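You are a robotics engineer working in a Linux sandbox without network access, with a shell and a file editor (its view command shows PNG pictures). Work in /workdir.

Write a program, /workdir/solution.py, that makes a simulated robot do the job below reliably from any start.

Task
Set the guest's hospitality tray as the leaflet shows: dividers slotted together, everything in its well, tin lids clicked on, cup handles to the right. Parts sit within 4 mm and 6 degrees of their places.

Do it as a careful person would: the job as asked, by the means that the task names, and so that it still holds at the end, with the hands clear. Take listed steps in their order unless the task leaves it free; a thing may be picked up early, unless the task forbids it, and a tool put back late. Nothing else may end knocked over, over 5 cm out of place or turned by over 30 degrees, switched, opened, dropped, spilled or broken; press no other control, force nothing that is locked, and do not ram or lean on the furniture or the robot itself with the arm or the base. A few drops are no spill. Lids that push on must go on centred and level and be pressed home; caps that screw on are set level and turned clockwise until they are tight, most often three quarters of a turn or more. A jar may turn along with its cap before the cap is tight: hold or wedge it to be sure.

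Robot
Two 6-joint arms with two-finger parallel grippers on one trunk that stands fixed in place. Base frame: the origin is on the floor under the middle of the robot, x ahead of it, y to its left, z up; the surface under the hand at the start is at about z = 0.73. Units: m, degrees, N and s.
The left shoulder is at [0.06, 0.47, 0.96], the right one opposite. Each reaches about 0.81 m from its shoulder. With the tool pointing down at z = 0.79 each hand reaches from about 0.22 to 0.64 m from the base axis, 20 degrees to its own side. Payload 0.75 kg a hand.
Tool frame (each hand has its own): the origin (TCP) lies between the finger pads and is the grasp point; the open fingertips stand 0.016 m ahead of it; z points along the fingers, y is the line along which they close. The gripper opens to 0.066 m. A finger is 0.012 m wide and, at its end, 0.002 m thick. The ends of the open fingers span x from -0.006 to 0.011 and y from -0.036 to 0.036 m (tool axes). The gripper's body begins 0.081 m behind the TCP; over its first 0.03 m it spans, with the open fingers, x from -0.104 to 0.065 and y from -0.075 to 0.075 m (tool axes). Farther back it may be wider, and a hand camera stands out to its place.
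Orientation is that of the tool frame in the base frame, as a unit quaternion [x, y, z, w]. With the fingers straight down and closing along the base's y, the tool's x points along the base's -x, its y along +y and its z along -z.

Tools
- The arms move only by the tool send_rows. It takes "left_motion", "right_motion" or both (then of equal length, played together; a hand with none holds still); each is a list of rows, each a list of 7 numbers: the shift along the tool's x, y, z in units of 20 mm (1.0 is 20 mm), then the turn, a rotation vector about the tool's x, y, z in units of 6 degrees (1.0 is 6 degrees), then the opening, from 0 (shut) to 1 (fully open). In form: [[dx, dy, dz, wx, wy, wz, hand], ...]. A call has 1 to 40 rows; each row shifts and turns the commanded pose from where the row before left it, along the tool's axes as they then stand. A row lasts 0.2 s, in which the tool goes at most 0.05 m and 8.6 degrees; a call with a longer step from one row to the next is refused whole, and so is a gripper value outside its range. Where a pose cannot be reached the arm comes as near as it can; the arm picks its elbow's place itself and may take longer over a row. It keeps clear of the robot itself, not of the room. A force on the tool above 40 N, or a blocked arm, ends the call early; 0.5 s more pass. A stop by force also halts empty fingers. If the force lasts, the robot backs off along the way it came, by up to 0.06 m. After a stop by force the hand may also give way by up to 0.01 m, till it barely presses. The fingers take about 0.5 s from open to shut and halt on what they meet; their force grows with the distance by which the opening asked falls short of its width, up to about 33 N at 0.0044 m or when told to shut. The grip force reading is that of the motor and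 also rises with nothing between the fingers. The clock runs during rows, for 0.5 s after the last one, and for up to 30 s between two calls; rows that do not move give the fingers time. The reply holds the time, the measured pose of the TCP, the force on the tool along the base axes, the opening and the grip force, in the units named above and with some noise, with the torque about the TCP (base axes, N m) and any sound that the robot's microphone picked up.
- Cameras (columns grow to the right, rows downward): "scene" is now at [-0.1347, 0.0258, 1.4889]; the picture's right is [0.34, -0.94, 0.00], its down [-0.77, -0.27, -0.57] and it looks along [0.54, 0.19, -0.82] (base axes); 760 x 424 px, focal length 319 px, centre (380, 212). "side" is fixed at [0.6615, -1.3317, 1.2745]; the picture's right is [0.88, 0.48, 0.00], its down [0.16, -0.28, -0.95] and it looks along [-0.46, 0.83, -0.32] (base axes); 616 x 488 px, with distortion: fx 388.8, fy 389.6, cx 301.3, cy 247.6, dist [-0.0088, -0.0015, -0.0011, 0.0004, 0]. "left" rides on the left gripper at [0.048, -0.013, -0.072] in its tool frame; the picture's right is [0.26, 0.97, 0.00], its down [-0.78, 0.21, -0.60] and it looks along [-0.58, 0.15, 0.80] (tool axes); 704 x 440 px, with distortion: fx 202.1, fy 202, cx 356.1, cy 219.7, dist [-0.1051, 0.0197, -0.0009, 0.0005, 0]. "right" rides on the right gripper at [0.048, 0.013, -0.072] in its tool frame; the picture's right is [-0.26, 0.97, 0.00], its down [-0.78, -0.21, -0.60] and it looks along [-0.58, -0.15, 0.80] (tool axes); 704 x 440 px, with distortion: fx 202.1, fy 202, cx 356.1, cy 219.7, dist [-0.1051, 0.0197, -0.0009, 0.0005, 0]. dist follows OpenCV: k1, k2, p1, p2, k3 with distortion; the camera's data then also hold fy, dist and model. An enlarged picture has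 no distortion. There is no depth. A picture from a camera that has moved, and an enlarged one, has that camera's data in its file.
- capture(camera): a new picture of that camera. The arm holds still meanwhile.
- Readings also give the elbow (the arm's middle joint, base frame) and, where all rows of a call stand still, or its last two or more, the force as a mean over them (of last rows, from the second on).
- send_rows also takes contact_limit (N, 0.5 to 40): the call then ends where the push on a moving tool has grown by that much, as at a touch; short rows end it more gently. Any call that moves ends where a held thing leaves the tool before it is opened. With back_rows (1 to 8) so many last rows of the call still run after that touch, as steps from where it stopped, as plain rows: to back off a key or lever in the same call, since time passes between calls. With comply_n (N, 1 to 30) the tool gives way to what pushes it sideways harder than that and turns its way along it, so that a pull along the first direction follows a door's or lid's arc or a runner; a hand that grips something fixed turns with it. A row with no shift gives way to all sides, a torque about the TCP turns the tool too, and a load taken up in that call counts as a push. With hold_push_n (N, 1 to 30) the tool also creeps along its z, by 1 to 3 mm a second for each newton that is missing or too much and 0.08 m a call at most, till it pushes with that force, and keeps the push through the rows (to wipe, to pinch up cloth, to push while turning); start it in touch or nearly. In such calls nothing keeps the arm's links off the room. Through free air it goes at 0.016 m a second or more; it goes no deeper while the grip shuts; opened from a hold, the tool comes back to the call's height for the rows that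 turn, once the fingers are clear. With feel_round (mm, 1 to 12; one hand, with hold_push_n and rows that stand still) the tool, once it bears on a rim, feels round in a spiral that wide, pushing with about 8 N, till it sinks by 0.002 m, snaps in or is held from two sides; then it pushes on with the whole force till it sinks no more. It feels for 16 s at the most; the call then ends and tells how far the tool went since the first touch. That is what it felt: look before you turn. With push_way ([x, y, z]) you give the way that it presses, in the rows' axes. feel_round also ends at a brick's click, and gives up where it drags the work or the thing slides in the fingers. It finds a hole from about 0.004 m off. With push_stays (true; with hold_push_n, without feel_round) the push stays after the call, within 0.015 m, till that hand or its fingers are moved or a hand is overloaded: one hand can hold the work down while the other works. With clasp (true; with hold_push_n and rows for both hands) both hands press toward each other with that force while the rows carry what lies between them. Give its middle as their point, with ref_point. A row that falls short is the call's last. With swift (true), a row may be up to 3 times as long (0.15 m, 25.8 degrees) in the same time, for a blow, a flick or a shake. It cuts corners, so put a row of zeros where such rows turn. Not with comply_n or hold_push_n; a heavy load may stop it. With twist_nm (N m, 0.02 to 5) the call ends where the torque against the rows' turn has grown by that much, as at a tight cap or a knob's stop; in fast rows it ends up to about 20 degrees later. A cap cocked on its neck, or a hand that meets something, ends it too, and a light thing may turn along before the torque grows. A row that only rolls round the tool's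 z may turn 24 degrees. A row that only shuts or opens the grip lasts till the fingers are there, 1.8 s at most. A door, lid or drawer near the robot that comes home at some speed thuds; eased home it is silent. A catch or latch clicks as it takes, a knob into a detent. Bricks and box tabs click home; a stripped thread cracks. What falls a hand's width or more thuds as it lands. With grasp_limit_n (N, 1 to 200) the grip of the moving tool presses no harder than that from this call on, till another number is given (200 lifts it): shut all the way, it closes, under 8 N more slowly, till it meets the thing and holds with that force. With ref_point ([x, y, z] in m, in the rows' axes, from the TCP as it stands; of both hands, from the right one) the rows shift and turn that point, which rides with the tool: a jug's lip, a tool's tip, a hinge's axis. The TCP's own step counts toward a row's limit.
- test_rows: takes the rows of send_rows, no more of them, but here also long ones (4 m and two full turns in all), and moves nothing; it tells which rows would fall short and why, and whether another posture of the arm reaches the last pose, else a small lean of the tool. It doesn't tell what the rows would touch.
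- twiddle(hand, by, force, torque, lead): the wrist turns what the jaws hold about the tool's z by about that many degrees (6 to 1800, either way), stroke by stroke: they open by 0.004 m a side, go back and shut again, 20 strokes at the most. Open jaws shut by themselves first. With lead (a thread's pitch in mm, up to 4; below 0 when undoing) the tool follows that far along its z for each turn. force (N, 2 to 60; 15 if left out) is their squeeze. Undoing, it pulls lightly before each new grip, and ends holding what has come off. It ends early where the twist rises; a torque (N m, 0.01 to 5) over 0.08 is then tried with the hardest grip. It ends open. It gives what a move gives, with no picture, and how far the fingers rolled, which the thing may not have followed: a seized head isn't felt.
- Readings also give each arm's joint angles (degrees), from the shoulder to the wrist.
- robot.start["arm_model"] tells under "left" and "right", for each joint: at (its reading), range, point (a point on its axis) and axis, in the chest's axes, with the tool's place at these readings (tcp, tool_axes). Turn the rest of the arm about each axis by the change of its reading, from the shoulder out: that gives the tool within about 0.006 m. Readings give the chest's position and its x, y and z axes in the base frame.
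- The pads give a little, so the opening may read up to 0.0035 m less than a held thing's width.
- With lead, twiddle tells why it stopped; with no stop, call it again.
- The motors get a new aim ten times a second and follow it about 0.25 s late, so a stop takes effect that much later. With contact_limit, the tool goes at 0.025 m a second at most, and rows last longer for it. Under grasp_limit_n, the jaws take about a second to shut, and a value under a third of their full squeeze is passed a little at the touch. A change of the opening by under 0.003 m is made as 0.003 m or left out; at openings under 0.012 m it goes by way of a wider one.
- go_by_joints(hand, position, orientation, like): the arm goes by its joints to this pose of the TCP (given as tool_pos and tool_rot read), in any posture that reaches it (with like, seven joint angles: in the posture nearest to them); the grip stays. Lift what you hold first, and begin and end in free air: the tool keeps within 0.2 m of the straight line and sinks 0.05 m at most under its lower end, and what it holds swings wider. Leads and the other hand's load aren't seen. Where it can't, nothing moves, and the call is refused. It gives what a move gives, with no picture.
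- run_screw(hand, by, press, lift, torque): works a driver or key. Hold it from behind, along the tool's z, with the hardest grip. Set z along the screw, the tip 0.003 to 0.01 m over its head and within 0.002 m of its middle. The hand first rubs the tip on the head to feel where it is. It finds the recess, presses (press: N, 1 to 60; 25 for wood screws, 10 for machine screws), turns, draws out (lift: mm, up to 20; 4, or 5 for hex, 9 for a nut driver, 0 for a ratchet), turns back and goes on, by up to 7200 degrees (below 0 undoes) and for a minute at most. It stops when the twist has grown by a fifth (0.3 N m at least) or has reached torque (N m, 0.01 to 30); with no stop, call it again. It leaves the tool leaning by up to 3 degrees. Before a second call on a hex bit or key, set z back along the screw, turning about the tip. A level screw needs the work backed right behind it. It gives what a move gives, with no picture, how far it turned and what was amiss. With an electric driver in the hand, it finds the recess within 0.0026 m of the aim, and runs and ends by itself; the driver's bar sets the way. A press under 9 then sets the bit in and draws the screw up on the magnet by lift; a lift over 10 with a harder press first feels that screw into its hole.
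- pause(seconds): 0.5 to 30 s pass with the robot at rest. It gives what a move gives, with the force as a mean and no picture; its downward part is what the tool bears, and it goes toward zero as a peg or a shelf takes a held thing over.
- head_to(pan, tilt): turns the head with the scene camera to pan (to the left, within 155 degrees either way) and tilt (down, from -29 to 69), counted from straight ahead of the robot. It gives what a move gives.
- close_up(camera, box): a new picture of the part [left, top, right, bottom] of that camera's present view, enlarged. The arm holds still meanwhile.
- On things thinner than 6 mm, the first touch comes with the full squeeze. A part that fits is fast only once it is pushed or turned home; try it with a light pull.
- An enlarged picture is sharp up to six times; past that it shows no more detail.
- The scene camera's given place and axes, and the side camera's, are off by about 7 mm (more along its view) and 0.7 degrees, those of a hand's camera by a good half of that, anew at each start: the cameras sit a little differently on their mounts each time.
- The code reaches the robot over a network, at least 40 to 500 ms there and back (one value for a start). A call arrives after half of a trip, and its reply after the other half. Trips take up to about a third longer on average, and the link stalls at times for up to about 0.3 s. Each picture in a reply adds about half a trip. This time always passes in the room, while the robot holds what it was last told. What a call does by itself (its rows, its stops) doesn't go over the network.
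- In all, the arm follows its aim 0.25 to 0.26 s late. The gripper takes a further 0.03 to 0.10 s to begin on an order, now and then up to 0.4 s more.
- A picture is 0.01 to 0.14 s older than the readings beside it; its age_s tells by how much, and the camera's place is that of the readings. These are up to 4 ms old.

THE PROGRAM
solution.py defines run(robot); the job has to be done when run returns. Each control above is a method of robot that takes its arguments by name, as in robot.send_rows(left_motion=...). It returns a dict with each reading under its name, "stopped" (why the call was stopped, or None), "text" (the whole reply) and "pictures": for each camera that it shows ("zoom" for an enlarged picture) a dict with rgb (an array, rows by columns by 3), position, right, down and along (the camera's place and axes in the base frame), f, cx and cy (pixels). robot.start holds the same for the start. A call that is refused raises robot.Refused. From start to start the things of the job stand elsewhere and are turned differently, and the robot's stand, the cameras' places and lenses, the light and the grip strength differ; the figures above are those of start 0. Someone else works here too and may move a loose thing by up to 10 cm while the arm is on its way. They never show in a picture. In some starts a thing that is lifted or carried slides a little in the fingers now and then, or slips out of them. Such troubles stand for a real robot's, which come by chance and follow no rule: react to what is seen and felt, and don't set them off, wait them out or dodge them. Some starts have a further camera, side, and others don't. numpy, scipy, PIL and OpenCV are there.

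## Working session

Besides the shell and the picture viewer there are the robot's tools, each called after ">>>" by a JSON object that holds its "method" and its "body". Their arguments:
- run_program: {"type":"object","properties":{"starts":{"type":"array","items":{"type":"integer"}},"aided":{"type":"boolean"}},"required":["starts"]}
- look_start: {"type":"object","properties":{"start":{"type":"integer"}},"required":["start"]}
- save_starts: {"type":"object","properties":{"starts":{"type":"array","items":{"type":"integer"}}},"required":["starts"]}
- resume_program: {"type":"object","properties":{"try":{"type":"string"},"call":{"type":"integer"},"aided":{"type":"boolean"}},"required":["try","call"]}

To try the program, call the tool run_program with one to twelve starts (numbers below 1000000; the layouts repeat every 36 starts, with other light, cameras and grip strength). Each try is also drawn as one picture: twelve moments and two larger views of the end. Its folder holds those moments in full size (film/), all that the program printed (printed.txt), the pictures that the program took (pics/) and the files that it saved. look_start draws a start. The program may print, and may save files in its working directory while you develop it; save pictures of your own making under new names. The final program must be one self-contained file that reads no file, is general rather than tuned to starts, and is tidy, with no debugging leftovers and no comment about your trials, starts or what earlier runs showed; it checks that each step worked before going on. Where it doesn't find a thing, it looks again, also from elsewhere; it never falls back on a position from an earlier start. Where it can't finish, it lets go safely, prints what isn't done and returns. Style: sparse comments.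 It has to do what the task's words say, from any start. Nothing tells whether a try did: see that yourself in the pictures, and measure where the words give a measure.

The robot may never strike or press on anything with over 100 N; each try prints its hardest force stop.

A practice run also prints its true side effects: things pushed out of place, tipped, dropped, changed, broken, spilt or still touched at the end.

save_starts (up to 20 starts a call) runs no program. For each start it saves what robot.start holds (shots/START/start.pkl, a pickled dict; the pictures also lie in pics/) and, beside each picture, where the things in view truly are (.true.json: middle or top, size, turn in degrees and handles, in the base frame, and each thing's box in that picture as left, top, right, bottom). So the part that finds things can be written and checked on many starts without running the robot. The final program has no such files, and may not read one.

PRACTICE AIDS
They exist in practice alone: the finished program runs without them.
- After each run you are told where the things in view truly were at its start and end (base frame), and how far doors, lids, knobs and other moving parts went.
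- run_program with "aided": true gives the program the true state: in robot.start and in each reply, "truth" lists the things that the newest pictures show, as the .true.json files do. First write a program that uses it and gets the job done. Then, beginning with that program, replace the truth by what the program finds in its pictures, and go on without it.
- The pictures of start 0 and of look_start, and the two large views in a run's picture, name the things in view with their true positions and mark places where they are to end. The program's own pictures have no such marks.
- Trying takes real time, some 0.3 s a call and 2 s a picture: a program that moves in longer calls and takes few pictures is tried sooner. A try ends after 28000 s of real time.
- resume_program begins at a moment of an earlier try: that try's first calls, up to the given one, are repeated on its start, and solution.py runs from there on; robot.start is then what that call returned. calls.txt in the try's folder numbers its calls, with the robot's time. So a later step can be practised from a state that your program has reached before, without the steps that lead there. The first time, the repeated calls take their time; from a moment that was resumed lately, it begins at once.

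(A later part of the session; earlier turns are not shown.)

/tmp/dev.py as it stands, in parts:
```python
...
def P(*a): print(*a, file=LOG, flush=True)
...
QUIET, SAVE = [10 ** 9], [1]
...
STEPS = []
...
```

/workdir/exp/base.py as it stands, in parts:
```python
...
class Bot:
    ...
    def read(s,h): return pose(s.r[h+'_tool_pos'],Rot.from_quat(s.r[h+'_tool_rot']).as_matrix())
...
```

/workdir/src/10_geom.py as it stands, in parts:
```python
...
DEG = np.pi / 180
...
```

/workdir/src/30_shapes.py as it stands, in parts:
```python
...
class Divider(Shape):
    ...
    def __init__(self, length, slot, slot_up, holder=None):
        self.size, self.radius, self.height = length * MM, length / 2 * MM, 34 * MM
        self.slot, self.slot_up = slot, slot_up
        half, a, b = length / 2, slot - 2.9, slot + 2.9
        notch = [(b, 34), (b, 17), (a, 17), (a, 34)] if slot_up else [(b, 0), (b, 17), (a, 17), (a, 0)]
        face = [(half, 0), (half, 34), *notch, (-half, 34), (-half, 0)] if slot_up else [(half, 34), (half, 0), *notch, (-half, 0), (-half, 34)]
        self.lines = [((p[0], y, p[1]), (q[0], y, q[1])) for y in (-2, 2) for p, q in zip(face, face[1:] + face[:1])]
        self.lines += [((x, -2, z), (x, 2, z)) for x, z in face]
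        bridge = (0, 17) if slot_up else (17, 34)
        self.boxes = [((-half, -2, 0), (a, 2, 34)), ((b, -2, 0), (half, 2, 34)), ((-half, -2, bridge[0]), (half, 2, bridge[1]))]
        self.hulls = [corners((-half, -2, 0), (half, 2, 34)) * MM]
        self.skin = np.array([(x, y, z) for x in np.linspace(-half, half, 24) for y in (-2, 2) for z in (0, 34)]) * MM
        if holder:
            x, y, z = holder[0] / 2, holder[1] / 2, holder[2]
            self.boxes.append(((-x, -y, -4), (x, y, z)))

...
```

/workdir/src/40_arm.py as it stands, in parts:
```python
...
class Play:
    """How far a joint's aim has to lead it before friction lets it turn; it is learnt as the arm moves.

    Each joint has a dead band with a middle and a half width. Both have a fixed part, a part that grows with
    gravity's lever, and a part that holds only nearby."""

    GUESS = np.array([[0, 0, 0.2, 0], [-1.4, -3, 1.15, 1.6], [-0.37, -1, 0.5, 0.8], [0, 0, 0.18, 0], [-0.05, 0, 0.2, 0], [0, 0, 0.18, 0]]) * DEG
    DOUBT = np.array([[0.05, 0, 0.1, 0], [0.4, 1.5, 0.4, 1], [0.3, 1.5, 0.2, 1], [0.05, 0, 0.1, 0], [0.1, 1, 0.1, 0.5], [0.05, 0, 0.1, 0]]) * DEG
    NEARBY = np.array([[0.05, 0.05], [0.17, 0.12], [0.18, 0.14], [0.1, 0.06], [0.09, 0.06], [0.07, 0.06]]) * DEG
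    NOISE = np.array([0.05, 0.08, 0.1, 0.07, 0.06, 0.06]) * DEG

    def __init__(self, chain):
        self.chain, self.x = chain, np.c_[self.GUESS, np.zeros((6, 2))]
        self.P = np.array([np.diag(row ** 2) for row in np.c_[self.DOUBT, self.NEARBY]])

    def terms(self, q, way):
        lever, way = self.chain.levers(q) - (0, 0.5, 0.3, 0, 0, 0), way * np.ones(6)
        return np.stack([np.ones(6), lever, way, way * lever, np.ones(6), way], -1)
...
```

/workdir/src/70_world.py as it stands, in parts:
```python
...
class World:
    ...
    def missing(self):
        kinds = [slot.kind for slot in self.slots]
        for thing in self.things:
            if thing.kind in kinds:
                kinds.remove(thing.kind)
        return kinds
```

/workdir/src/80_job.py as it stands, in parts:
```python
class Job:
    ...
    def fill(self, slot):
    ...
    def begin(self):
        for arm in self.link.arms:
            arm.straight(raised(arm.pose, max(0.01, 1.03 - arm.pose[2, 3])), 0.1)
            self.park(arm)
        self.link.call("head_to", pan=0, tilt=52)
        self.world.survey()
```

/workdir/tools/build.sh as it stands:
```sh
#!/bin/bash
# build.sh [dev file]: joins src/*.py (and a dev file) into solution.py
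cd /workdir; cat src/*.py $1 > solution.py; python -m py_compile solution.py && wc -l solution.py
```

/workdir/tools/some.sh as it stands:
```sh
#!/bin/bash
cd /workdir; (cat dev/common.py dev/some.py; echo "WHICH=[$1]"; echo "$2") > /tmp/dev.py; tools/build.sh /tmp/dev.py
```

```bash
cd /workdir; cat src/70_world.py src/80_job.py
```

```text
class Slot:
    """A place in the tray, or on the part in another slot. `depth` is how far its part goes down once it enters."""

    def __init__(self, name, x, y, z, depth, yaw=0.0, base=None):
        self.kind, self.seat, self.depth = KINDS[name], flat(x * MM, y * MM, z * MM, yaw), depth * MM
        self.base, self.thing = base, None


def leaflet_order():
    slots = [Slot("long divider", 0, CROSSING[1], FLOOR, POSTS - FLOOR), Slot("short divider", CROSSING[0], 0, FLOOR, 34, 90 * DEG)]
    for name in ("strong capsule", "mild capsule"):
        slots += [Slot(name, x, y, FOAM, BLOCK[1][2] - FOAM) for x, y, _ in WELLS[name]]

    def wells(*names):
        return [Slot(name, x, y, FLOOR, FOAM - FLOOR) for name in names for x, y, _ in WELLS[name]]

    def on(base, name, z, depth):
        return Slot(name, *base.seat[:2, 3] / MM, FLOOR + z, depth, base=base)

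    green, red, bowl = jars = wells("green tin", "red tin", "sugar bowl")
    lids = [on(green, "green lid", 49.9, 10), on(red, "red lid", 49.9, 10), on(bowl, "sugar lid", 39.4, 6.3)]
    saucers = wells("saucer")
    return slots + wells("milk") + jars + lids + saucers + [on(saucer, "cup", 7.7, 4) for saucer in saucers] + wells("bottle")[::-1]


def turned(cov, R):
    return block_diag(R, R) @ cov @ block_diag(R, R).T


class World:
    """What is known of the things, and the looking that keeps it true."""

    def __init__(self, link):
        self.link, self.slots = link, leaflet_order()
        self.things, self.fixtures, self.tray, self.head = [], {}, None, None

    def obstacles(self, *without):
        held = [arm.held for arm in self.link.arms]
        return Obstacles([t for t in self.things if t not in without and t not in held], self.fixtures.values())

    def goal(self, slot):
        T = self.tray.T @ slot.seat
        if slot.base:
            T[:2, 3] = apply(slot.base.thing.T, slot.seat[:3, 3] - slot.base.seat[:3, 3])[:2]
        return T

    def follow_tray(self):
        for thing in self.things:
            if thing.seat is not None:
                thing.T = self.tray.T @ thing.seat

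    def sights(self, thing, views, C, cov):
        margin = min(0.05, 0.004 + 3 * np.sqrt(np.diag(cov)[:3].max()) + 2 * thing.shape.size * np.sqrt(np.diag(cov)[3:5].max()))
        others = in_front(self.things, thing, C[:3, 3])
        return [masked(view, C, thing.shape, thing.T, others, margin) for view in views]

    def observe(self, arm, thing, views, least=0.5):
        """Fits a standing thing in a hand's pictures; what differs from the forecast corrects both the thing and the arm."""
        H = -carry(thing.T[:3, 3] - arm.pose[:3, 3]) @ arm.sensitivity()
        S = H @ arm.P @ H.T + thing.cov
        fit = locate(thing.shape, thing.T, S, self.sights(thing, views, arm.pose @ arm.mount, S))
        if not fit.good(least):
            return False
        seen, share = gap(fit.T, thing.T), thing.cov @ np.linalg.inv(S)
        arm.learn(H, S, fit, seen)
        thing.T = nudge(thing.T, share @ seen)
        thing.cov = thing.cov - share @ (S - fit.cov) @ share.T + spread(np.array([0.1, 0.1, 0.05]), np.array([0.01, 0.01, 0.02]))
        if thing.seat is not None:
            thing.seat = inv(self.tray.T) @ thing.T
        self.follow_tray()
        if arm.held:
            arm.held.T = arm.pose @ arm.hold
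        return True

    def observe_widely(self, arm, thing, views, least=0.5):
        if self.observe(arm, thing, views, least):
            return True
        cov, thing.cov = thing.cov, thing.cov + spread(np.array([6, 6, 0.5]), np.array([0.3, 0.3, 2]))
        if self.observe(arm, thing, views, least + 0.1):
            return True
        thing.cov = cov
        return False

    def observe_hold(self, arm, views):
        """Measures how the held thing sits in the fingers, where it may have slid or pivoted."""
        thing, T = arm.held, arm.pose
        thing.T = T @ arm.hold
        about_pads = carry(arm.hold[:3, 3] - PAD)
        for shift, turn, least in (((0.5, 0.15, 0.5), (0.3, 1, 0.2), 0.62), ((4, 0.6, 4), (2, 10, 2), 0.5)):
            cov = turned(arm.hold_cov + about_pads @ spread(np.array(shift), np.array(turn)) @ about_pads.T, T[:3, :3])
            fit = locate(thing.shape, thing.T, cov, self.sights(thing, views, T @ arm.mount, cov))
            if fit.good(least):
                thing.T, arm.hold, arm.hold_cov = fit.T, inv(T) @ fit.T, turned(fit.cov, T[:3, :3].T)
                return True
        return False

    def overview(self, points):
        view = self.link.panorama(points)
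        view.T = view.told if self.head is None else self.head
        return view

    def survey(self):
        """Finds the tray and the loose things with the head's camera. The arms have to be out of the way."""
        (x0, y0), (x1, y1) = AREA
        view = self.overview(np.array([(x, y, z) for y in (y0, y1) for x, z in ((x0 + 0.03, TABLE), (x1, TABLE + 0.15))]))
        fit = find_tray(view, self.things)
        if fit is None or not fit.good(0.5, 300):
            raise Trouble("the tray is not to be seen")
        if self.head is None:
            # The tray lies level on the table, which tells how the camera truly sits.
            level = pose(view.T[:3, 3], flat(0, 0, 0, yaw_of(fit.T))[:3, :3] @ fit.T[:3, :3].T) @ pose(-view.T[:3, 3])
            level = raised(level, TABLE - (level @ fit.T)[2, 3])
            self.head = view.T = level @ view.T
            fit.T = level @ fit.T
            self.tray = Thing(KINDS["tray"], fit.T, None)
        self.tray.T, self.tray.cov = flat(*fit.T[:2, 3], TABLE, yaw_of(fit.T)), spread(np.array([0.4, 0.4, 0.1]), np.array([0.03, 0.03, 0.08]))
        held = [arm.held for arm in self.link.arms]
        self.things = [self.tray] + [t for t in self.things if t.seat is not None or t in held]
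        self.follow_tray()
        if "leaflet" not in self.fixtures:
            T = find_leaflet(view)
            if T is not None:
                T = flat(*T[:2, 3], TABLE, yaw_of(T)) @ pose(R=rot((0, 24 * DEG, 0)))
                self.fixtures["leaflet"] = T, np.array([0, -Sheet.half, 0]), np.array([0.12, Sheet.half, Sheet.height])
        self.things += find_round(view, [kind for kind in self.missing() if kind.ring], self.things)
        for kind in self.missing():
            divider = kind.name in HOLDERS and find_divider(kind, view, self.things)
            if divider:
                self.things.append(divider)
                x, y, z = np.array(HOLDERS[kind.name]) * MM
                self.fixtures.setdefault(kind.name, (divider.T, np.array([-x / 2, -y / 2, -0.004]), np.array([x / 2, y / 2, z - 0.003])))
        return view

    def missing(self):
        kinds = [slot.kind for slot in self.slots]
        for thing in self.things:
            if thing.kind in kinds:
                kinds.remove(thing.kind)
        return kinds


class Job:
    def __init__(self, robot):
        self.link = Link(robot)
        self.world = World(self.link)
        self.grasps = {kind: Grasps(kind) for kind in KINDS.values() if kind.name != "tray"}
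        self.parked, self.acquainted = set(), set()

    # Getting about

    def travel(self, arm, T):
        load = apply(arm.hold, arm.held.shape.skin) if arm.held else None
        self.parked.discard(arm)
        arm.sweep(route(arm, T, self.world.obstacles(), load))

    def park(self, arm):
        if arm not in self.parked:
            side = np.sign(arm.chain.base[1])
            self.travel(arm, pose(arm.chain.base + (0.2, 0.23 * side, 0.07), hand_down(0.5 * side)))
            self.parked.add(arm)

    def ready(self, arm):
        """Gives the room to one arm. On its first turn it learns its errors by looking at the tray from several sides."""
        for other in self.link.arms:
            if other is not arm:
                self.park(other)
        if arm not in self.acquainted:
            tray = self.world.tray
            inward = unit((tray.T[:3, 3] - arm.chain.base) * (1, 1, 0))
            way = np.arctan2(inward[1], inward[0])
            for turn, back, height, lean in ((0, 0.2, 0.22, 0), (55, 0.14, 0.2, 15), (-55, 0.14, 0.13, 0)):
                yaw = way + turn * DEG
                T = pose(tray.T[:3, 3] - back * np.array([np.cos(yaw), np.sin(yaw), 0]) + UP * height, hand_down(yaw, lean * DEG))
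                T = self.hover(arm, arm.truly(arm.within_reach(T[None])[0]), 0, 0.03)
                self.travel(arm, T)
                if self.world.observe(arm, tray, [arm.picture()], 0.55):
                    self.acquainted.add(arm)
            if arm not in self.acquainted:
                raise Trouble(f"the {arm.name} camera does not show the tray")

    def hover(self, arm, T, least, margin=9 * MM):
        """The lowest pose above T at which the hand and its load keep well off everything."""
        q = arm.within_reach(lifted([T] * 40, least + np.arange(40) * 5 * MM))
        load = apply(arm.hold, arm.held.shape.skin) if arm.held else None
        clear = self.world.obstacles().clearance(arm, q, max(arm.width, arm.opening * SPAN), load)
        return arm.truly(q[np.minimum(clear, margin).argmax()])

    def view(self, arm, point, yaws):
        """Takes the hand to where its camera looks at a point, along one of these directions."""
        poses, costs = [], []
        for yaw, lean, far in ((a, b * DEG, c) for a in yaws for b in (0, 15, 30, 45) for c in (0.125, 0.15, 0.19, 0.24, 0.3)):
            R = hand_down(yaw, lean)
            poses.append(pose(point - R @ apply(arm.mount, (0, 0, far)), R))
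            costs.append(far * 30 + abs(lean - 15 * DEG) * 3)
        costs = np.array(costs) + rate(arm, np.array(poses), self.world.obstacles(), SPAN, 0, 8 * MM)
        if not np.isfinite(costs.min()):
            raise Trouble(f"the {arm.name} camera cannot get a view")
        arm.opening = 1.0
        self.travel(arm, poses[costs.argmin()])

    # Choosing

    @staticmethod
    def openings(kind):
        """How wide the fingers are before they take a thing and after they let it go."""
        return min(SPAN, kind.grip_width + (0.009 if kind.name == "saucer" else 0.013)), min(SPAN, kind.grip_width + 0.006)

    def pick_costs(self, arm, thing, T):
        grasps = self.grasps[thing.kind]
        poses = T @ turns(thing.kind)[None] @ grasps.take[:, None]
        return grasps.cost[:, None] + rate(arm, poses, self.world.obstacles(thing), self.openings(thing.kind)[0], 0.03)

    def put_costs(self, arm, thing, keeps, slot):
        poses = self.world.goal(slot) @ turns(thing.kind)[None] @ keeps[:, None]
        cost = rate(arm, poses, self.world.obstacles(thing), self.openings(thing.kind)[1], slot.depth + 0.012)
        if slot.kind.shape is LID:
            cost += 10 * np.exp((arm.joints(poses)[..., 1] - arm.chain.high[1] + 5 * DEG).clip(max=0.2) / (1.5 * DEG))
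        return cost

    def choose(self, thing, T, slot, arms):
        """The best way for one of these arms to take a thing at T to a slot: cost, arm, and the grasp as taken and held."""
        grasps, best = self.grasps[thing.kind], (np.inf,)
        for arm in arms:
            picks = self.pick_costs(arm, thing, T)
            rows = np.flatnonzero(np.isfinite(picks).any(1))
            if len(rows):
                costs = picks[rows].min(1) + self.put_costs(arm, thing, grasps.keep[rows], slot).min(1)
                row = rows[costs.argmin()]
                turn = turns(thing.kind)[picks[row].argmin()]
                if costs.min() < best[0]:
                    best = costs.min(), arm, turn @ grasps.take[row], turn @ grasps.keep[row]
        return best

    def stopovers(self, thing, slot):
        """Where a thing can be set down in order to be taken again in another way."""
        if isinstance(thing.shape, Divider):
            stop = copy.copy(slot)
            stop.seat = slot.seat @ flat(0, 0, 0, np.pi)
            return [stop] if thing.shape.slot_up else []
        world, radius = self.world, thing.shape.radius
        stops = [Slot(thing.kind.name, x, y, FLOOR, FOAM - FLOOR) for x, y, r in WELLS["saucer"] + WELLS["bottle"][1:] if r * MM > thing.shape.profile[0, 0] * MM]
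        grid = np.array([(x, y, TABLE) for x in np.arange(0.28, 0.62, 0.03) for y in np.arange(-0.3, 0.31, 0.03)])
        obstacles = world.obstacles(thing)
        obstacles.boxes = obstacles.boxes[1:]
        free = grid[obstacles.distance(grid + UP * 0.005) > radius + 0.02]
        far = np.max([np.linalg.norm((free - arm.chain.base)[:, :2], axis=1) for arm in self.link.arms], 0)
        stops += [Slot(thing.kind.name, *apply(inv(world.tray.T), p) / MM, 2) for p in free[np.argsort(far)[:6]]]
        return [stop for stop in stops if all(t is thing or t is world.tray or not overlap(Thing(thing.kind, world.goal(stop), None), t) for t in world.things)]

    # Looking

    def look(self, arm, thing, margin=8):
        """Measures a standing thing in a close-up of the hand's camera."""
        if not self.world.observe_widely(arm, thing, [arm.enlarged(apply(thing.T, thing.shape.skin), margin)]):
            raise Trouble(f"the {thing.kind.name} is not where it was")

    def look_down(self, arm, slot):
        """Measures the held thing and the place where it is to go."""
        world, thing = self.world, arm.held
        views = [arm.picture(), arm.enlarged(apply(arm.pose @ arm.hold, thing.shape.skin), 20)]
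        if not self.holding(arm) or not world.observe_hold(arm, views[::-1]):
            raise Trouble(f"the {thing.kind.name} is not to be seen in the fingers")
        if not world.observe_widely(arm, world.tray, views):
            raise Trouble("the tray is not where it was")
        return slot.base is None or world.observe_widely(arm, slot.base.thing, views[::-1])

    def find_slot(self, arm, divider):
        """Looks at a divider from the side, to tell by its slot which way round it stands."""
        shape = divider.shape
        for _ in range(2):
            notch = apply(divider.T, (shape.slot * MM, 0, 0.02))
            self.view(arm, notch, yaw_of(divider.T) + np.array([90, -90, 70, -70, 110, -110]) * DEG)
            views = [arm.picture(), arm.enlarged(notch[None], 70)]
            if self.world.observe_widely(arm, divider, views, 0.4):
                sight = self.world.sights(divider, views[1:], arm.pose @ arm.mount, divider.cov)
                cov = turned(spread(np.array([2.5, 0.5, 0.7]), 0.1), divider.T[:3, :3])
                if locate(shape.notch(), divider.T, cov, sight).good(0.62, 12):
                    return
            divider.T = divider.T @ flat(0, 0, 0, np.pi)
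        raise Trouble(f"the slot of the {divider.kind.name} is not to be seen")

    # Handling

    def holding(self, arm):
        return arm.held and -0.006 < arm.width - arm.held.kind.grip_width < 0.005 and arm.width > 0.0004

    def pick(self, arm, thing, take, keep):
        kind = thing.kind
        self.ready(arm)
        arm.opening = self.openings(kind)[0] / SPAN
        tips = apply(take, [(x * MM, y * arm.opening * SPAN / 2, 0.0167) for x in (-2, 8) for y in (-1, 1)])[:, 2].min()
        depth = thing.shape.height - tips
        self.travel(arm, self.hover(arm, thing.T @ take, depth + 0.018))
        self.look(arm, thing, 25)
        arm.straight(raised(thing.T @ take, depth + 0.004), 0.02)
        self.look(arm, thing)
        self.lower(arm, thing.T @ take, pose(PAD), (0.8, 0.5, 0.7, 1.2, 2, 1.2), 0.007)
        arm.relax()
        arm.grip(0, kind.grip_force)
        about_pads = carry(inv(keep)[:3, 3] - PAD)
        arm.held, arm.hold, thing.seat = thing, inv(keep), None
        arm.hold_cov = about_pads @ spread(np.array([1.0, 0.5, 1.0]), np.array([1, 1.5, 1])) @ about_pads.T
        thing.shape = kind.shape
        arm.play.fade(0.5)
        if self.holding(arm):
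            arm.straight(raised(arm.pose, 0.024), 0.013)
        if not self.holding(arm):
            raise Trouble(f"the fingers did not get the {kind.name}")
        if not self.world.observe_hold(arm, [arm.enlarged(apply(arm.pose @ arm.hold, kind.shape.skin), 20)]):
            raise Trouble(f"the {kind.name} is not to be seen in the fingers")

    def lower(self, arm, T, point, allowed, stride):
        """Comes down to T through free air, step by step."""
        height = arm.pose[2, 3] - T[2, 3]
        for left in np.linspace(height, 0, int(max(height, 0) / stride) + 2)[1:]:
            arm.step(arm.q + arm.correction(raised(T, left), point, allowed)[0])
        arm.settle(T, point, allowed, 4)

    def sink(self, arm, T, allowed):
        """Lets the held thing down to T, or until it bears on something."""
        stalled = 0
        while stalled < 3:
            left = arm.pose[2, 3] - T[2, 3]
            if left < -0.0015 or left < 0.0008 and stalled:
                break
            if stalled == 2:
                arm.push(5)
            else:
                arm.step(arm.q + arm.correction(raised(T, left - 0.003), arm.hold, allowed)[0], free=False)
            stalled = stalled + 1 if arm.pose[2, 3] - T[2, 3] > left - 0.0012 else 0

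    def put(self, arm, slot):
        world, thing, kind = self.world, arm.held, slot.kind
        self.ready(arm)
        costs = self.put_costs(arm, thing, inv(arm.hold)[None], slot)[0]
        if not np.isfinite(costs.min()):
            raise Trouble(f"the {kind.name} cannot be put down as it is held")
        turn = turns(kind)[costs.argmin()]

        def aim(height):
            return raised(world.goal(slot) @ turn @ inv(arm.hold), height)

        self.travel(arm, self.hover(arm, aim(0), slot.depth + 0.014))
        self.look_down(arm, slot)
        loose = kind.loose / MM
        allowed = (0.6, 0.25, 0.8, 1, 0.3, 0.08) if isinstance(thing.shape, Divider) else (0.3 * loose, 0.3 * loose, 0.8, 1, 1, 2)
        for attempt in range(8):
            arm.straight(aim(slot.depth + 0.007), 0.02, attempt == 0)
            self.lower(arm, aim(slot.depth + 0.004), arm.hold, np.multiply(allowed, 2), 0.004)
            self.look_down(arm, slot)
            self.lower(arm, aim(slot.depth + 0.0012), arm.hold, allowed, 0.004)
            self.sink(arm, aim(0), allowed)
            arm.relax()
            with arm.strained():
                self.look_down(arm, slot)
                miss = gap(thing.T, world.goal(slot) @ turn)
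            if miss[2] < (0.006 if kind.shape is LID else 0.0025):
                return self.release(arm, slot)
        raise Trouble(f"the {kind.name} does not go in")

    def release(self, arm, slot):
        world, thing = self.world, arm.held
        arm.grip(self.openings(thing.kind)[1])
        arm.held, thing.seat = None, inv(world.tray.T) @ thing.T
        thing.cov = spread(np.array([0.8, 0.8, 1]), np.array([1, 1, 0.5]))
        world.tray.cov = world.tray.cov + spread(np.array([0.4, 0.4, 0]), np.array([0, 0, 0.1]))
        arm.play.fade(0.5)
        arm.straight(raised(arm.pose, 0.03), 0.016)
        world.observe_widely(arm, world.tray, [arm.picture()])
        self.look(arm, thing)
        slot.thing = thing

    def fill(self, slot):
        world, arms = self.world, self.link.arms
        things = [t for t in world.things if t.kind is slot.kind and all(s.thing is not t for s in world.slots)]
        if not things:
            raise Trouble(f"no {slot.kind.name} is to be seen")
        if isinstance(slot.kind.shape, Divider) and things[0].seat is None:
            arm = min(arms, key=lambda a: norm(apply(things[0].T, (slot.kind.shape.slot * MM, 0, 0)) - a.chain.base))
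            self.ready(arm)
            self.find_slot(arm, things[0])
        way, thing = min(((self.choose(t, t.T, slot, arms), t) for t in things), key=lambda c: c[0][0])
        target = slot
        if way[0] > 14:
            for stop in self.stopovers(thing, slot):
                first, second = self.choose(thing, thing.T, stop, arms), self.choose(thing, world.goal(stop), slot, arms)
                if first[0] + second[0] + 4 < way[0]:
                    way, target = (first[0] + second[0] + 4, *first[1:]), stop
        if not np.isfinite(way[0]):
            raise Trouble(f"the {slot.kind.name} is out of reach")
        self.pick(way[1], thing, *way[2:])
        self.put(way[1], target)

    def begin(self):
        for arm in self.link.arms:
            arm.straight(raised(arm.pose, max(0.01, 1.03 - arm.pose[2, 3])), 0.1)
            self.park(arm)
        self.link.call("head_to", pan=0, tilt=52)
        self.world.survey()
```

```bash
cd /workdir; cat dev/common.py dev/some.py; cat tools/fits.py; ls tools exp runs
```

```text
import pickle, time, traceback, os
np.set_printoptions(precision=2, suppress=True, linewidth=200)
LOG = open('out.txt', 'w')
def P(*a): print(*a, file=LOG, flush=True)
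def mmdeg(d): return np.r_[d[:3] / MM, d[3:] / DEG].round(2)
CALLS = [0]
_call = Link.call
def call(self, name, **kw):
    r = _call(self, name, **kw); CALLS[0] += 1
    if r.get('stopped') or any(w in r['text'].lower() for w in ('click', 'thud', 'sound', 'crack')): P('   !!', CALLS[0], name, r.get('stopped'), [l for l in r['text'].split('\n') if any(w in l.lower() for w in ('click', 'thud', 'sound', 'crack'))])
    return r
Link.call = call
_locate = locate
NAME = {id(k.shape): k.name.split()[-1] for k in KINDS.values()}
NFIT = [0]
def locate(shape, prior, cov, sights, keep=3):
    f = _locate(shape, prior, cov, sights, keep)
    NFIT[0] += 1
    if CALLS[0] > QUIET[0]:
        P('     fit%d c%d %-8s m%.2f n%d rms%.2f d' % (NFIT[0], CALLS[0], NAME.get(id(shape), type(shape).__name__), f.match, f.count, f.rms), mmdeg(gap(f.T, prior)), 'sd', mmdeg(np.sqrt(np.diag(f.cov)))[:3])
        if SAVE[0]:
            ims = []
            for view, C, mask in sights:
                k = min(3, 700 / max(view.w, view.h))
                im = (255 * (view.rgb / 255.) ** 0.7)
                if mask is not None: im[mask > 0] = im[mask > 0] * 0.7 + (0, 0, 60)
                im = cv2.resize(im.astype(np.uint8), None, fx=k, fy=k, interpolation=cv2.INTER_CUBIC)
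                uv, n, J = sample(shape, f.T, view, C, mask, step_for(shape, f.T, view, C, 3))
                if len(uv):
                    o, w = view.edges(uv, n, 2)
                    for p, a, b in zip(uv, o, w):
                        cv2.circle(im, tuple(np.rint(((p + 0.5) * k - 0.5) * 16).astype(int)), 12, (0, 255, 0) if b > 0 and abs(a) < 1 else (255, 0, 0), -1, cv2.LINE_AA, 4)
                ims.append(im)
            h = max(i.shape[0] for i in ims)
            cv2.imwrite('fit%d.jpg' % NFIT[0], np.hstack([np.pad(i, ((0, h - i.shape[0]), (0, 4), (0, 0))) for i in ims])[..., ::-1])
    return f
QUIET, SAVE = [10 ** 9], [1]
def traced(cls, name, after):
    f = getattr(cls, name)
    def g(self, *a, **k):
        r = f(self, *a, **k); after(self, r, *a, **k); return r
    setattr(cls, name, g)
def _st(arm, r, T, *a, **k): P('    straight c%d err' % CALLS[0], mmdeg(gap(arm.pose @ (arm.hold if arm.held else np.eye(4)), T @ (arm.hold if arm.held else np.eye(4)))), 'F', arm.force, 'w %.1f' % (arm.width / MM))
traced(Arm, 'straight', _st)
traced(Arm, 'grip', lambda arm, r, *a: P('    grip c%d w %.1f f %.1f' % (CALLS[0], arm.width / MM, arm.link.state[arm.name + '_grip_force'])))
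traced(Job, 'travel', lambda job, r, arm, T: P('   travel c%d' % CALLS[0], arm.name, T[:3, 3] * 1000, 'err', mmdeg(gap(arm.pose, T))))
traced(Job, 'release', lambda job, r, arm, slot: P('  PLACED', slot.kind.name, mmdeg(gap(slot.thing.seat, slot.seat)), 'tilt %.1f' % (tilt_of(slot.thing.seat) / DEG), 't %.0f' % job.link.state['clock']))
_pick = Job.pick
def pick(job, arm, thing, take, keep):
    T = thing.T @ take
    P('PICK c%d' % CALLS[0], thing.kind.name, arm.name, thing.T[:3, 3] * 1000, 'grasp', take[:3, 3] * 1000, 'lean %.0f' % (tilt_of(T) / DEG), 'q', np.degrees(arm.joints(T)).round())
    _pick(job, arm, thing, take, keep)
    P('  HELD', mmdeg(gap(arm.hold, inv(keep))), 'w %.1f' % (arm.width / MM))
Job.pick = pick
_put = Job.put
def put(job, arm, slot):
    P('PUT c%d' % CALLS[0], slot.kind.name, slot.seat[:3, 3] * 1000); _put(job, arm, slot)
Job.put = put
_pano = Link.panorama
def panorama(self, *a, **k):
    v = _pano(self, *a, **k)
    pickle.dump(dict(rgb=v.rgb, f=v.f[0], cx=v.c[0] + .5, cy=v.c[1] + .5, position=v.told[:3, 3], right=v.told[:3, 0], down=v.told[:3, 1], along=v.told[:3, 2]), open('pano.pkl' if not os.path.exists('pano.pkl') else 'pano%d.pkl' % CALLS[0], 'wb'))
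    return v
Link.panorama = panorama
STEPS = []
_step = Arm.step
def step_(arm, q, free=True):
    q0 = arm.q.copy(); a0 = None if arm.aim is None else arm.aim.copy()
    _step(arm, q, free)
    STEPS.append(dict(c=CALLS[0], arm=arm.name, q0=q0, want=np.array(q), q=arm.q.copy(), aim=arm.aim.copy(), a0=a0, free=free, held=arm.held and arm.held.kind.name, F=arm.force))
    if len(STEPS) % 10 == 0: pickle.dump(STEPS, open('steps.pkl', 'wb'))
    if VERBOSE[0]:
        H = arm.hold if arm.held else pose(PAD)
        P('      step c%d' % CALLS[0], 'dq', np.degrees(q - q0), 'miss', np.degrees(arm.q - q), 'xyz', mmdeg(gap(arm.pose @ H, arm.truly(np.array(q)) @ H))[:3], 'F', arm.force, '' if free else 'touch')
Arm.step = step_
VERBOSE = [0]
traced(Job, 'lower', lambda job, r, arm, T, point, *a: P('    lower c%d err' % CALLS[0], mmdeg(gap(arm.pose @ point, T @ point))))
traced(Job, 'sink', lambda job, r, arm, T, *a: P('    sink c%d err' % CALLS[0], mmdeg(gap(arm.pose @ arm.hold, T @ arm.hold)), 'F', arm.force))
traced(Job, 'look_down', lambda job, r, arm, slot: P('    look_down c%d' % CALLS[0], r, 'thing-goal', mmdeg(gap(arm.held.T, job.world.goal(slot)))[:3], 'tilt %.1f' % (tilt_of(arm.held.T) / DEG), 'w %.1f' % (arm.width / MM)))
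def run(robot):
    job = Job(robot)
    try:
        job.begin(); QUIET[0] = 0
        P([t.kind.name for t in job.world.things], job.world.missing())
        for i in WHICH:
            while job.world.slots[i].thing is None:
                job.fill(job.world.slots[i])
    except Exception:
        P(traceback.format_exc())
    pickle.dump(STEPS, open('steps.pkl', 'wb'))
import sys,cv2,glob,numpy as np
d=sorted(glob.glob('/workdir/runs/*_start%s'%sys.argv[1]))[-1] if sys.argv[1].isdigit() else '/workdir/runs/'+sys.argv[1]
ims=[cv2.imread(f'{d}/fit{n}.jpg') for n in sys.argv[2:]]
rows=[[]]
for i in ims:
    if sum(j.shape[1] for j in rows[-1])+i.shape[1]>1500 and rows[-1]: rows.append([])
    rows[-1].append(i)
R=[np.hstack([np.pad(i,((0,max(j.shape[0] for j in r)-i.shape[0]),(0,0),(0,0))) for i in r]) for r in rows]
w=max(r.shape[1] for r in R)
cv2.imwrite('/workdir/view/a.png',np.vstack([np.pad(r,((0,0),(0,w-r.shape[1]),(0,0))) for r in R]))
exp:
base.py
cal2.py
cal3.py
col.py
divcal.py
divreach.py
e7.py
e8.py
e9.py
field.pkl
field.py
field2.py
fingcal.py
lash.py
leads.py
objcal.py
reach.py
rep.py
rep2.py
shapes0.py
steps.py
steps2.py
stiff.py
t1.py
t2.py
tfind.py
traycal.py

runs:
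003_start4
004_start4
005_start4
006_start13
006_start2
006_start9
007_start4
008_start4
009_start4
011_start0
011_start23
011_start3
011_start7
012_start9
013_start13
013_start9
014_start9
015_start4
015_start9
016_start9
017_start9

tools:
build.sh
cam.py
fits.py
kin.py
lib.py
mont.py
plot.py
some.sh
truth.py
views.py
```

View /workdir/start0/pics/000_scene.png

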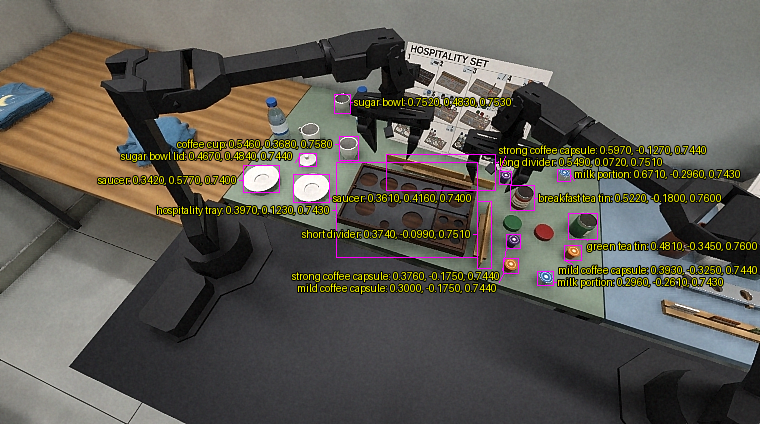

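```bash
cd /workdir; python - <<'E'
import re
p='src/40_arm.py'; s=open(p).read()
s=s.replace("[[0, 0, 0.2, 0], [-1.4, -3, 1.15, 1.6], [-0.37, -1, 0.5, 0.8], [0, 0, 0.18, 0], [-0.05, 0, 0.2, 0], [0, 0, 0.18, 0]]","[[0, 0, 0.19, 0], [-1.4, -3, 1.2, 1.6], [-0.37, -1, 0.5, 0.8], [0, 0, 0.17, 0], [-0.05, 0, 0.28, 0], [0, 0, 0.22, 0]]")
s=s.replace("NEARBY = np.array([[0.05, 0.05], [0.17, 0.12], [0.18, 0.14], [0.1, 0.06], [0.09, 0.06], [0.07, 0.06]]) * DEG","NEARBY = np.array([[0.02, 0.02], [0.1, 0.08], [0.08, 0.07], [0.03, 0.03], [0.04, 0.04], [0.02, 0.02]]) * DEG")
s=s.replace("NOISE = np.array([0.05, 0.08, 0.1, 0.07, 0.06, 0.06]) * DEG","NOISE = np.array([0.05, 0.1, 0.18, 0.1, 0.17, 0.15]) * DEG")
open(p,'w').write(s)
E
cat > dev/some.py <<'E'
def run(robot):
    job = Job(robot)
    job.begin(); QUIET[0] = 0
    P([t.kind.name for t in job.world.things], job.world.missing())
    for i in WHICH:
        try:
            while job.world.slots[i].thing is None:
                job.fill(job.world.slots[i])
        except Exception:
            P(traceback.format_exc())
            if any(a.held for a in job.link.arms): break
    pickle.dump(STEPS, open('steps.pkl', 'wb'))
E
tools/some.sh "0,1" "VERBOSE[0]=1"
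```

```text
1888 solution.py
```

>>> {"method": "run_program", "body": {"starts": [9]}}

```text
start 9: the program ran to its end; ended at 63 s after 43 calls; force stops 0; side effects: none; picture: runs/018_start9/film.png
truly, at the start (base frame, m): hospitality tray middle [0.352, -0.043, 0.743], turned -91.0 degrees; long divider middle [0.523, -0.04, 0.751], turned -85.0 degrees; short divider middle [0.363, -0.257, 0.751], turned 0.0 degrees; strong coffee capsule middle [0.323, -0.324, 0.744], turned 48.0 degrees; strong coffee capsule middle [0.315, -0.427, 0.744], turned 104.0 degrees; mild coffee capsule middle [0.698, -0.316, 0.744], turned 174.0 degrees; mild coffee capsule middle [0.58, -0.278, 0.744], turned 13.0 degrees; milk portion middle [0.606, -0.439, 0.743], turned 122.0 degrees; milk portion middle [0.654, -0.247, 0.743], turned 121.0 degrees; green tea tin middle [0.52, -0.392, 0.76], turned -86.0 degrees; breakfast tea tin middle [0.486, -0.318, 0.76], turned -79.0 degrees; sugar bowl middle [0.646, 0.352, 0.753], turned -106.0 degrees; sugar bowl lid middle [0.528, 0.444, 0.744], turned -52.0 degrees; saucer middle [0.284, 0.263, 0.74], turned -83.0 degrees; coffee cup middle [0.43, 0.196, 0.758], turned -2.0 degrees; saucer middle [0.293, 0.412, 0.74], turned 64.0 degrees
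truly, at the end (base frame, m): hospitality tray middle [0.352, -0.043, 0.743], turned -91.0 degrees; long divider middle [0.523, -0.04, 0.751], turned -85.0 degrees; short divider middle [0.363, -0.257, 0.751], turned 0.0 degrees; strong coffee capsule middle [0.323, -0.324, 0.744], turned 48.0 degrees; strong coffee capsule middle [0.315, -0.427, 0.744], turned 104.0 degrees; mild coffee capsule middle [0.698, -0.316, 0.744], turned 174.0 degrees; mild coffee capsule middle [0.58, -0.278, 0.744], turned 13.0 degrees; milk portion middle [0.606, -0.439, 0.743], turned 122.0 degrees; milk portion middle [0.654, -0.247, 0.743], turned 121.0 degrees; green tea tin middle [0.52, -0.392, 0.76], turned -86.0 degrees; breakfast tea tin middle [0.486, -0.318, 0.76], turned -79.0 degrees; sugar bowl middle [0.646, 0.352, 0.753], turned -106.0 degrees; sugar bowl lid middle [0.528, 0.444, 0.744], turned -52.0 degrees; saucer middle [0.284, 0.263, 0.74], turned -83.0 degrees; coffee cup middle [0.43, 0.196, 0.758], turned -2.0 degrees; saucer middle [0.293, 0.412, 0.74], turned 64.0 degrees
```

```bash
cd /workdir; cat runs/018_start9/out.txt | cut -c1-220
```

```text
      step c2 dq [ 0.    0.42 -2.62  0.    2.2   0.  ] miss [ 0.02 -0.37  0.71  0.   -0.58  0.01] xyz [ 0.02  0.44 -0.61] F [-6.8 11.8 -6.5] 
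    straight c2 err [-0.    0.47 -0.61 -0.21 -0.12  0.02] F [-6.8 11.8 -6.5] w 66.0
      step c4 dq [ 5.96 -1.93  2.86  0.04 -0.5   4.21] miss [ 0.09 -0.04 -0.12 -0.05 -0.26  0.4 ] xyz [0.71 1.24 0.8 ] F [5.4 6.3 3.5] 
   travel c4 left [ 259.9  699.9 1030. ] err [ 0.67  1.19  0.82  0.28 -0.31 -0.31]
      step c6 dq [ 0.    0.04 -1.96 -0.    1.92 -0.01] miss [ 0.02  0.03  0.03 -0.05 -0.1   0.01] xyz [ 0.31  0.09 -0.38] F [-9.9 -5.  -5.1] 
    straight c6 err [ 0.31  0.09 -0.38 -0.03 -0.06  0.01] F [-9.9 -5.  -5.1] w 66.0
      step c8 dq [-6.59 -1.36  2.01  0.04 -0.74 -4.19] miss [ 0.1   0.13 -0.09 -0.    0.15 -0.31] xyz [ 0.38  0.31 -0.17] F [ 5.9 -7.1  3.4] 
   travel c8 right [ 259.9 -700.1 1030. ] err [ 0.4   0.31 -0.18  0.13  0.12  0.4 ]
['tray', 'sugar bowl', 'saucer', 'green lid', 'saucer', 'cup', 'red lid', 'cup', 'strong capsule', 'mild capsule', 'strong capsule', 'milk', 'mild capsule', 'red tin', 'milk', 'green tin', 'bottle', 'sugar lid', 'bottle'
      step c18 dq [ 6.23  0.26  0.5   0.11 -0.86  1.15] miss [ 0.12  0.04  0.05 -0.01  0.02  0.15] xyz [-0.73  0.1  -0.47] F [0.6 0.7 5.9] 
   travel c18 right [ 243.5 -203.4  950. ] err [-0.72  0.11 -0.48 -0.09  0.06 -0.03]
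     fit22 c19 Fingers  m0.99 n93 rms0.20 d [ 2.28 -1.87  0.17  0.12  0.02 -0.23] sd [0.12 0.12 0.32]
     fit23 c19 tray     m0.87 n751 rms0.40 d [ -9.04 -17.97  -9.91  -2.71   0.53   2.17] sd [0.86 0.69 1.44]
      step c21 dq [-2.29  2.64 -2.95  1.86  0.21 -9.67] miss [ 0.09 -0.18  0.19 -0.32 -0.02  0.37] xyz [-0.63 -0.86  0.2 ] F [-9.8 -6.1 -1.9] 
   travel c21 right [ 405.84 -169.84  930.  ] err [-0.64 -0.83  0.2  -0.28 -0.09 -0.17]
     fit24 c22 tray     m0.87 n1062 rms0.43 d [ 1.21  1.55  2.09  0.18 -0.24  0.04] sd [0.32 0.39 0.58]
      step c24 dq [ 2.31  0.25 -0.62 -0.81  0.12  9.78] miss [ 0.01  0.1  -0.04 -0.16 -0.04 -0.13] xyz [ 0.48  0.06 -0.59] F [ -4.3 -11.   -0.2] 
   travel c24 right [216.94 -39.76 875.  ] err [ 0.48  0.09 -0.57 -0.06 -0.14  0.21]
     fit25 c25 tray     m0.89 n761 rms0.43 d [-0.78  0.03 -1.99  0.05  0.35 -0.03] sd [0.54 0.35 0.5 ]
      step c28 dq [-0.02  1.3  -0.13 -0.21 -1.48  0.27] miss [-0.17  0.1  -0.2   0.21  0.19  0.  ] xyz [ 0.87 -0.9  -0.15] F [-9.9 -7.4  2.4] 
   travel c28 right [ 503.14 -117.06  774.08] err [ 0.91 -0.84 -0.26  0.09  0.2  -0.3 ]
     fit26 c30 Divider  m0.69 n225 rms0.27 d [-0.89 -2.26 -0.34 -0.26 -0.07 -0.03] sd [1.15 0.18 0.81]
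     fit27 c30 Divider  m0.40 n107 rms0.31 d [-0.21  0.04 -0.37  0.01  0.   -0.01] sd [0.43 0.09 0.4 ]
      step c32 dq [ 2.63  1.97 -5.57  0.38  3.26 -1.99] miss [-0.04 -0.1   0.25  0.31 -0.16  0.04] xyz [-0.77  0.07 -0.39] F [-12.4 -16.2   1.3] 
   travel c32 right [441.    22.23 814.58] err [-0.75  0.01 -0.39  0.19  0.25 -0.13]
     fit28 c34 Divider  m0.66 n317 rms0.34 d [ 1.93  1.72  1.28  0.18 -0.17  0.22] sd [0.82 0.64 0.61]
     fit29 c34 Divider  m0.11 n21 rms0.43 d [-0.08  0.75 -0.02 -0.   -0.    0.  ] sd [0.46 0.31 0.54]
Traceback (most recent call last):
  File "solution.py", line 1882, in run
    job.fill(job.world.slots[i])
    ~~~~~~~~^^^^^^^^^^^^^^^^^^^^
  File "solution.py", line 1775, in fill
    self.find_slot(arm, things[0])
    ~~~~~~~~~~~~~~^^^^^^^^^^^^^^^^
  File "solution.py", line 1674, in find_slot
    raise Trouble(f"the slot of the {divider.kind.name} is not to be seen")
<run_path>.Trouble: the slot of the long divider is not to be seen

      step c37 dq [-0.16  1.98 -0.05 -0.01 -1.66 -0.05] miss [ 0.04 -0.02  0.03 -0.01 -0.3   0.05] xyz [0.69 0.67 0.02] F [-6.7 -2.7  3.5] 
   travel c37 right [ 379.82 -277.94  781.91] err [ 0.76  0.71  0.07  0.14 -0.28  0.03]
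     fit30 c39 Divider  m0.88 n236 rms0.33 d [-0.64  0.03 -0.01  0.66 -0.17  0.09] sd [0.15 0.62 0.68]
     fit31 c39 Divider  m0.51 n37 rms0.09 d [-0.65  0.11  0.15 -0.    0.    0.  ] sd [0.11 0.35 0.52]
      step c41 dq [ 2.35 -3.14  5.98 -0.01 -2.59  2.32] miss [-0.12  0.17 -0.29 -0.    0.12 -0.12] xyz [ 1.46  0.09 -0.08] F [ 7.6  5.3 -3.9] 
   travel c41 right [ 350.78 -278.17  781.91] err [ 1.45  0.09 -0.08  0.   -0.01  0.01]
     fit32 c43 Divider  m0.79 n205 rms0.28 d [ 0.52  0.31  0.34  0.09 -0.05  0.03] sd [0.79 0.85 0.84]
     fit33 c43 Divider  m0.17 n12 rms0.38 d [ 0.9   0.02  0.03 -0.    0.    0.  ] sd [0.21 0.37 0.53]
Traceback (most recent call last):
  File "solution.py", line 1882, in run
    job.fill(job.world.slots[i])
    ~~~~~~~~^^^^^^^^^^^^^^^^^^^^
  File "solution.py", line 1775, in fill
    self.find_slot(arm, things[0])
    ~~~~~~~~~~~~~~^^^^^^^^^^^^^^^^
  File "solution.py", line 1674, in find_slot
    raise Trouble(f"the slot of the {divider.kind.name} is not to be seen")
<run_path>.Trouble: the slot of the short divider is not to be seen
```

```bash
cd /workdir; python tools/fits.py 9 26 27 31 29 33
```

```text
(no output)
```

View /workdir/view/a.png

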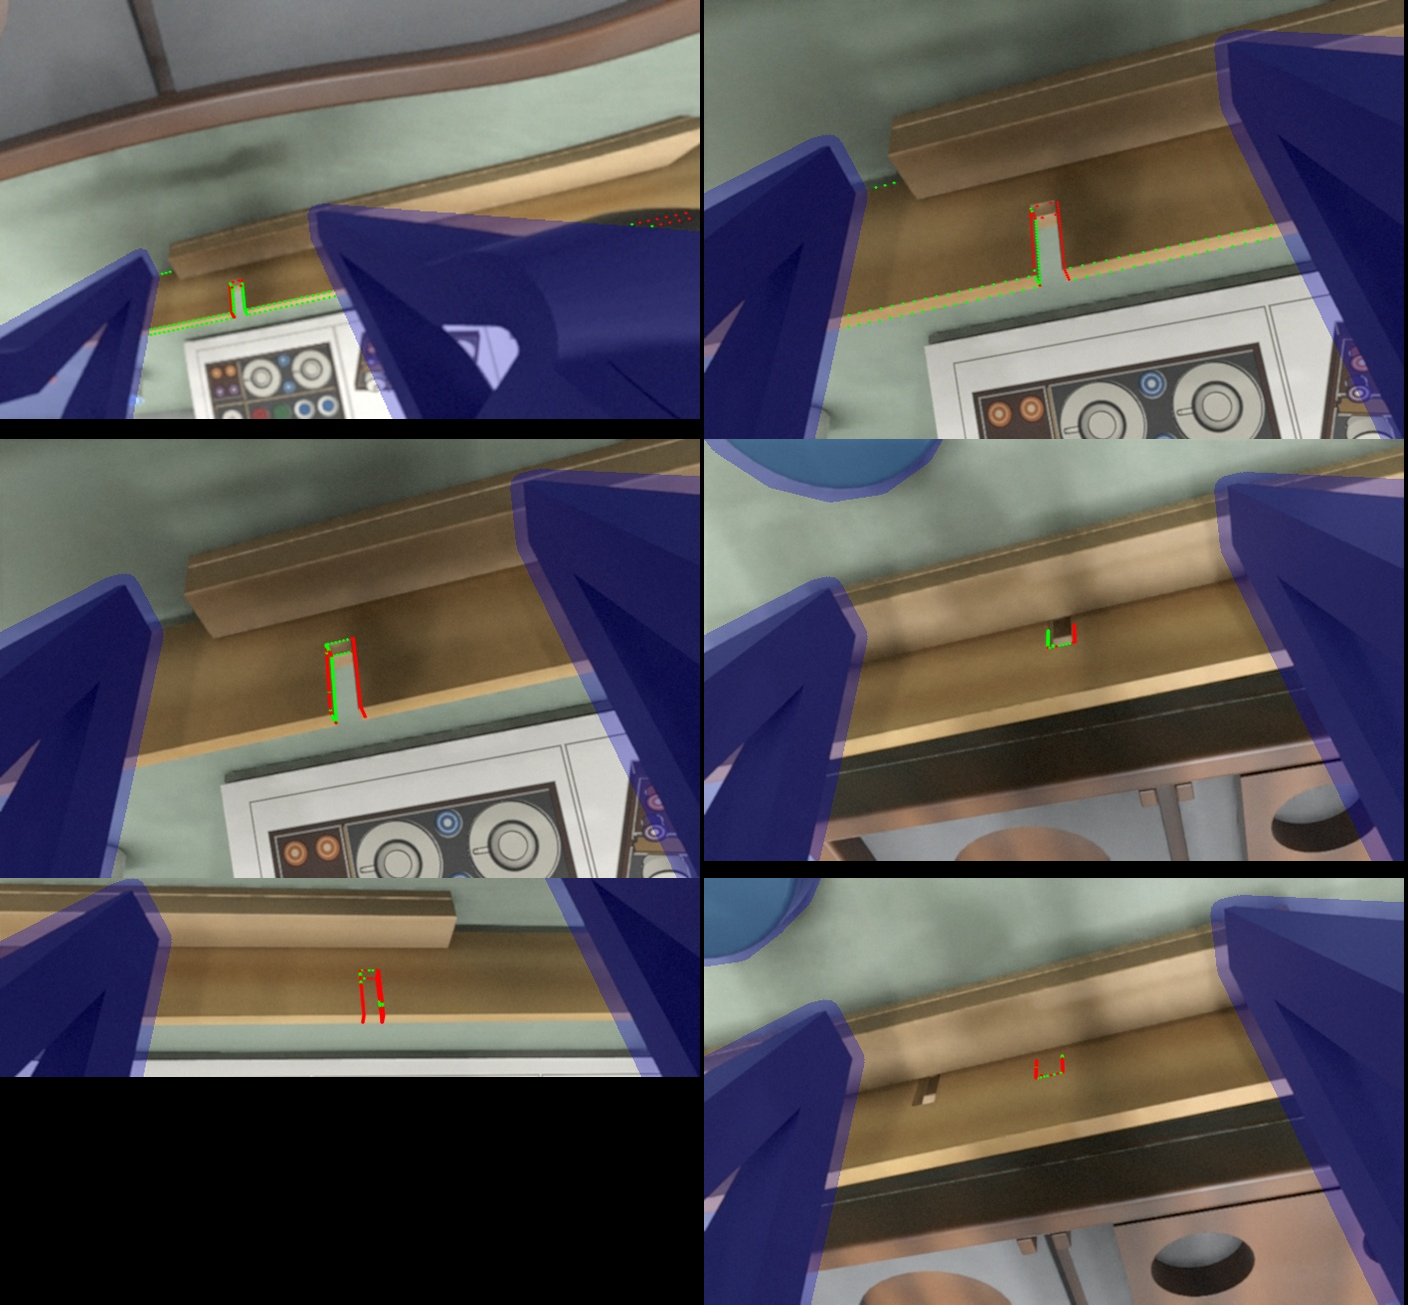

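```bash
cd /workdir; sed -i 's/half, a, b = length \/ 2, slot - 2.9, slot + 2.9/half, a, b = length \/ 2, slot - GROOVE, slot + GROOVE/' src/30_shapes.py; tools/some.sh "0,1" "VERBOSE[0]=1"
```

```text
1888 solution.py
```

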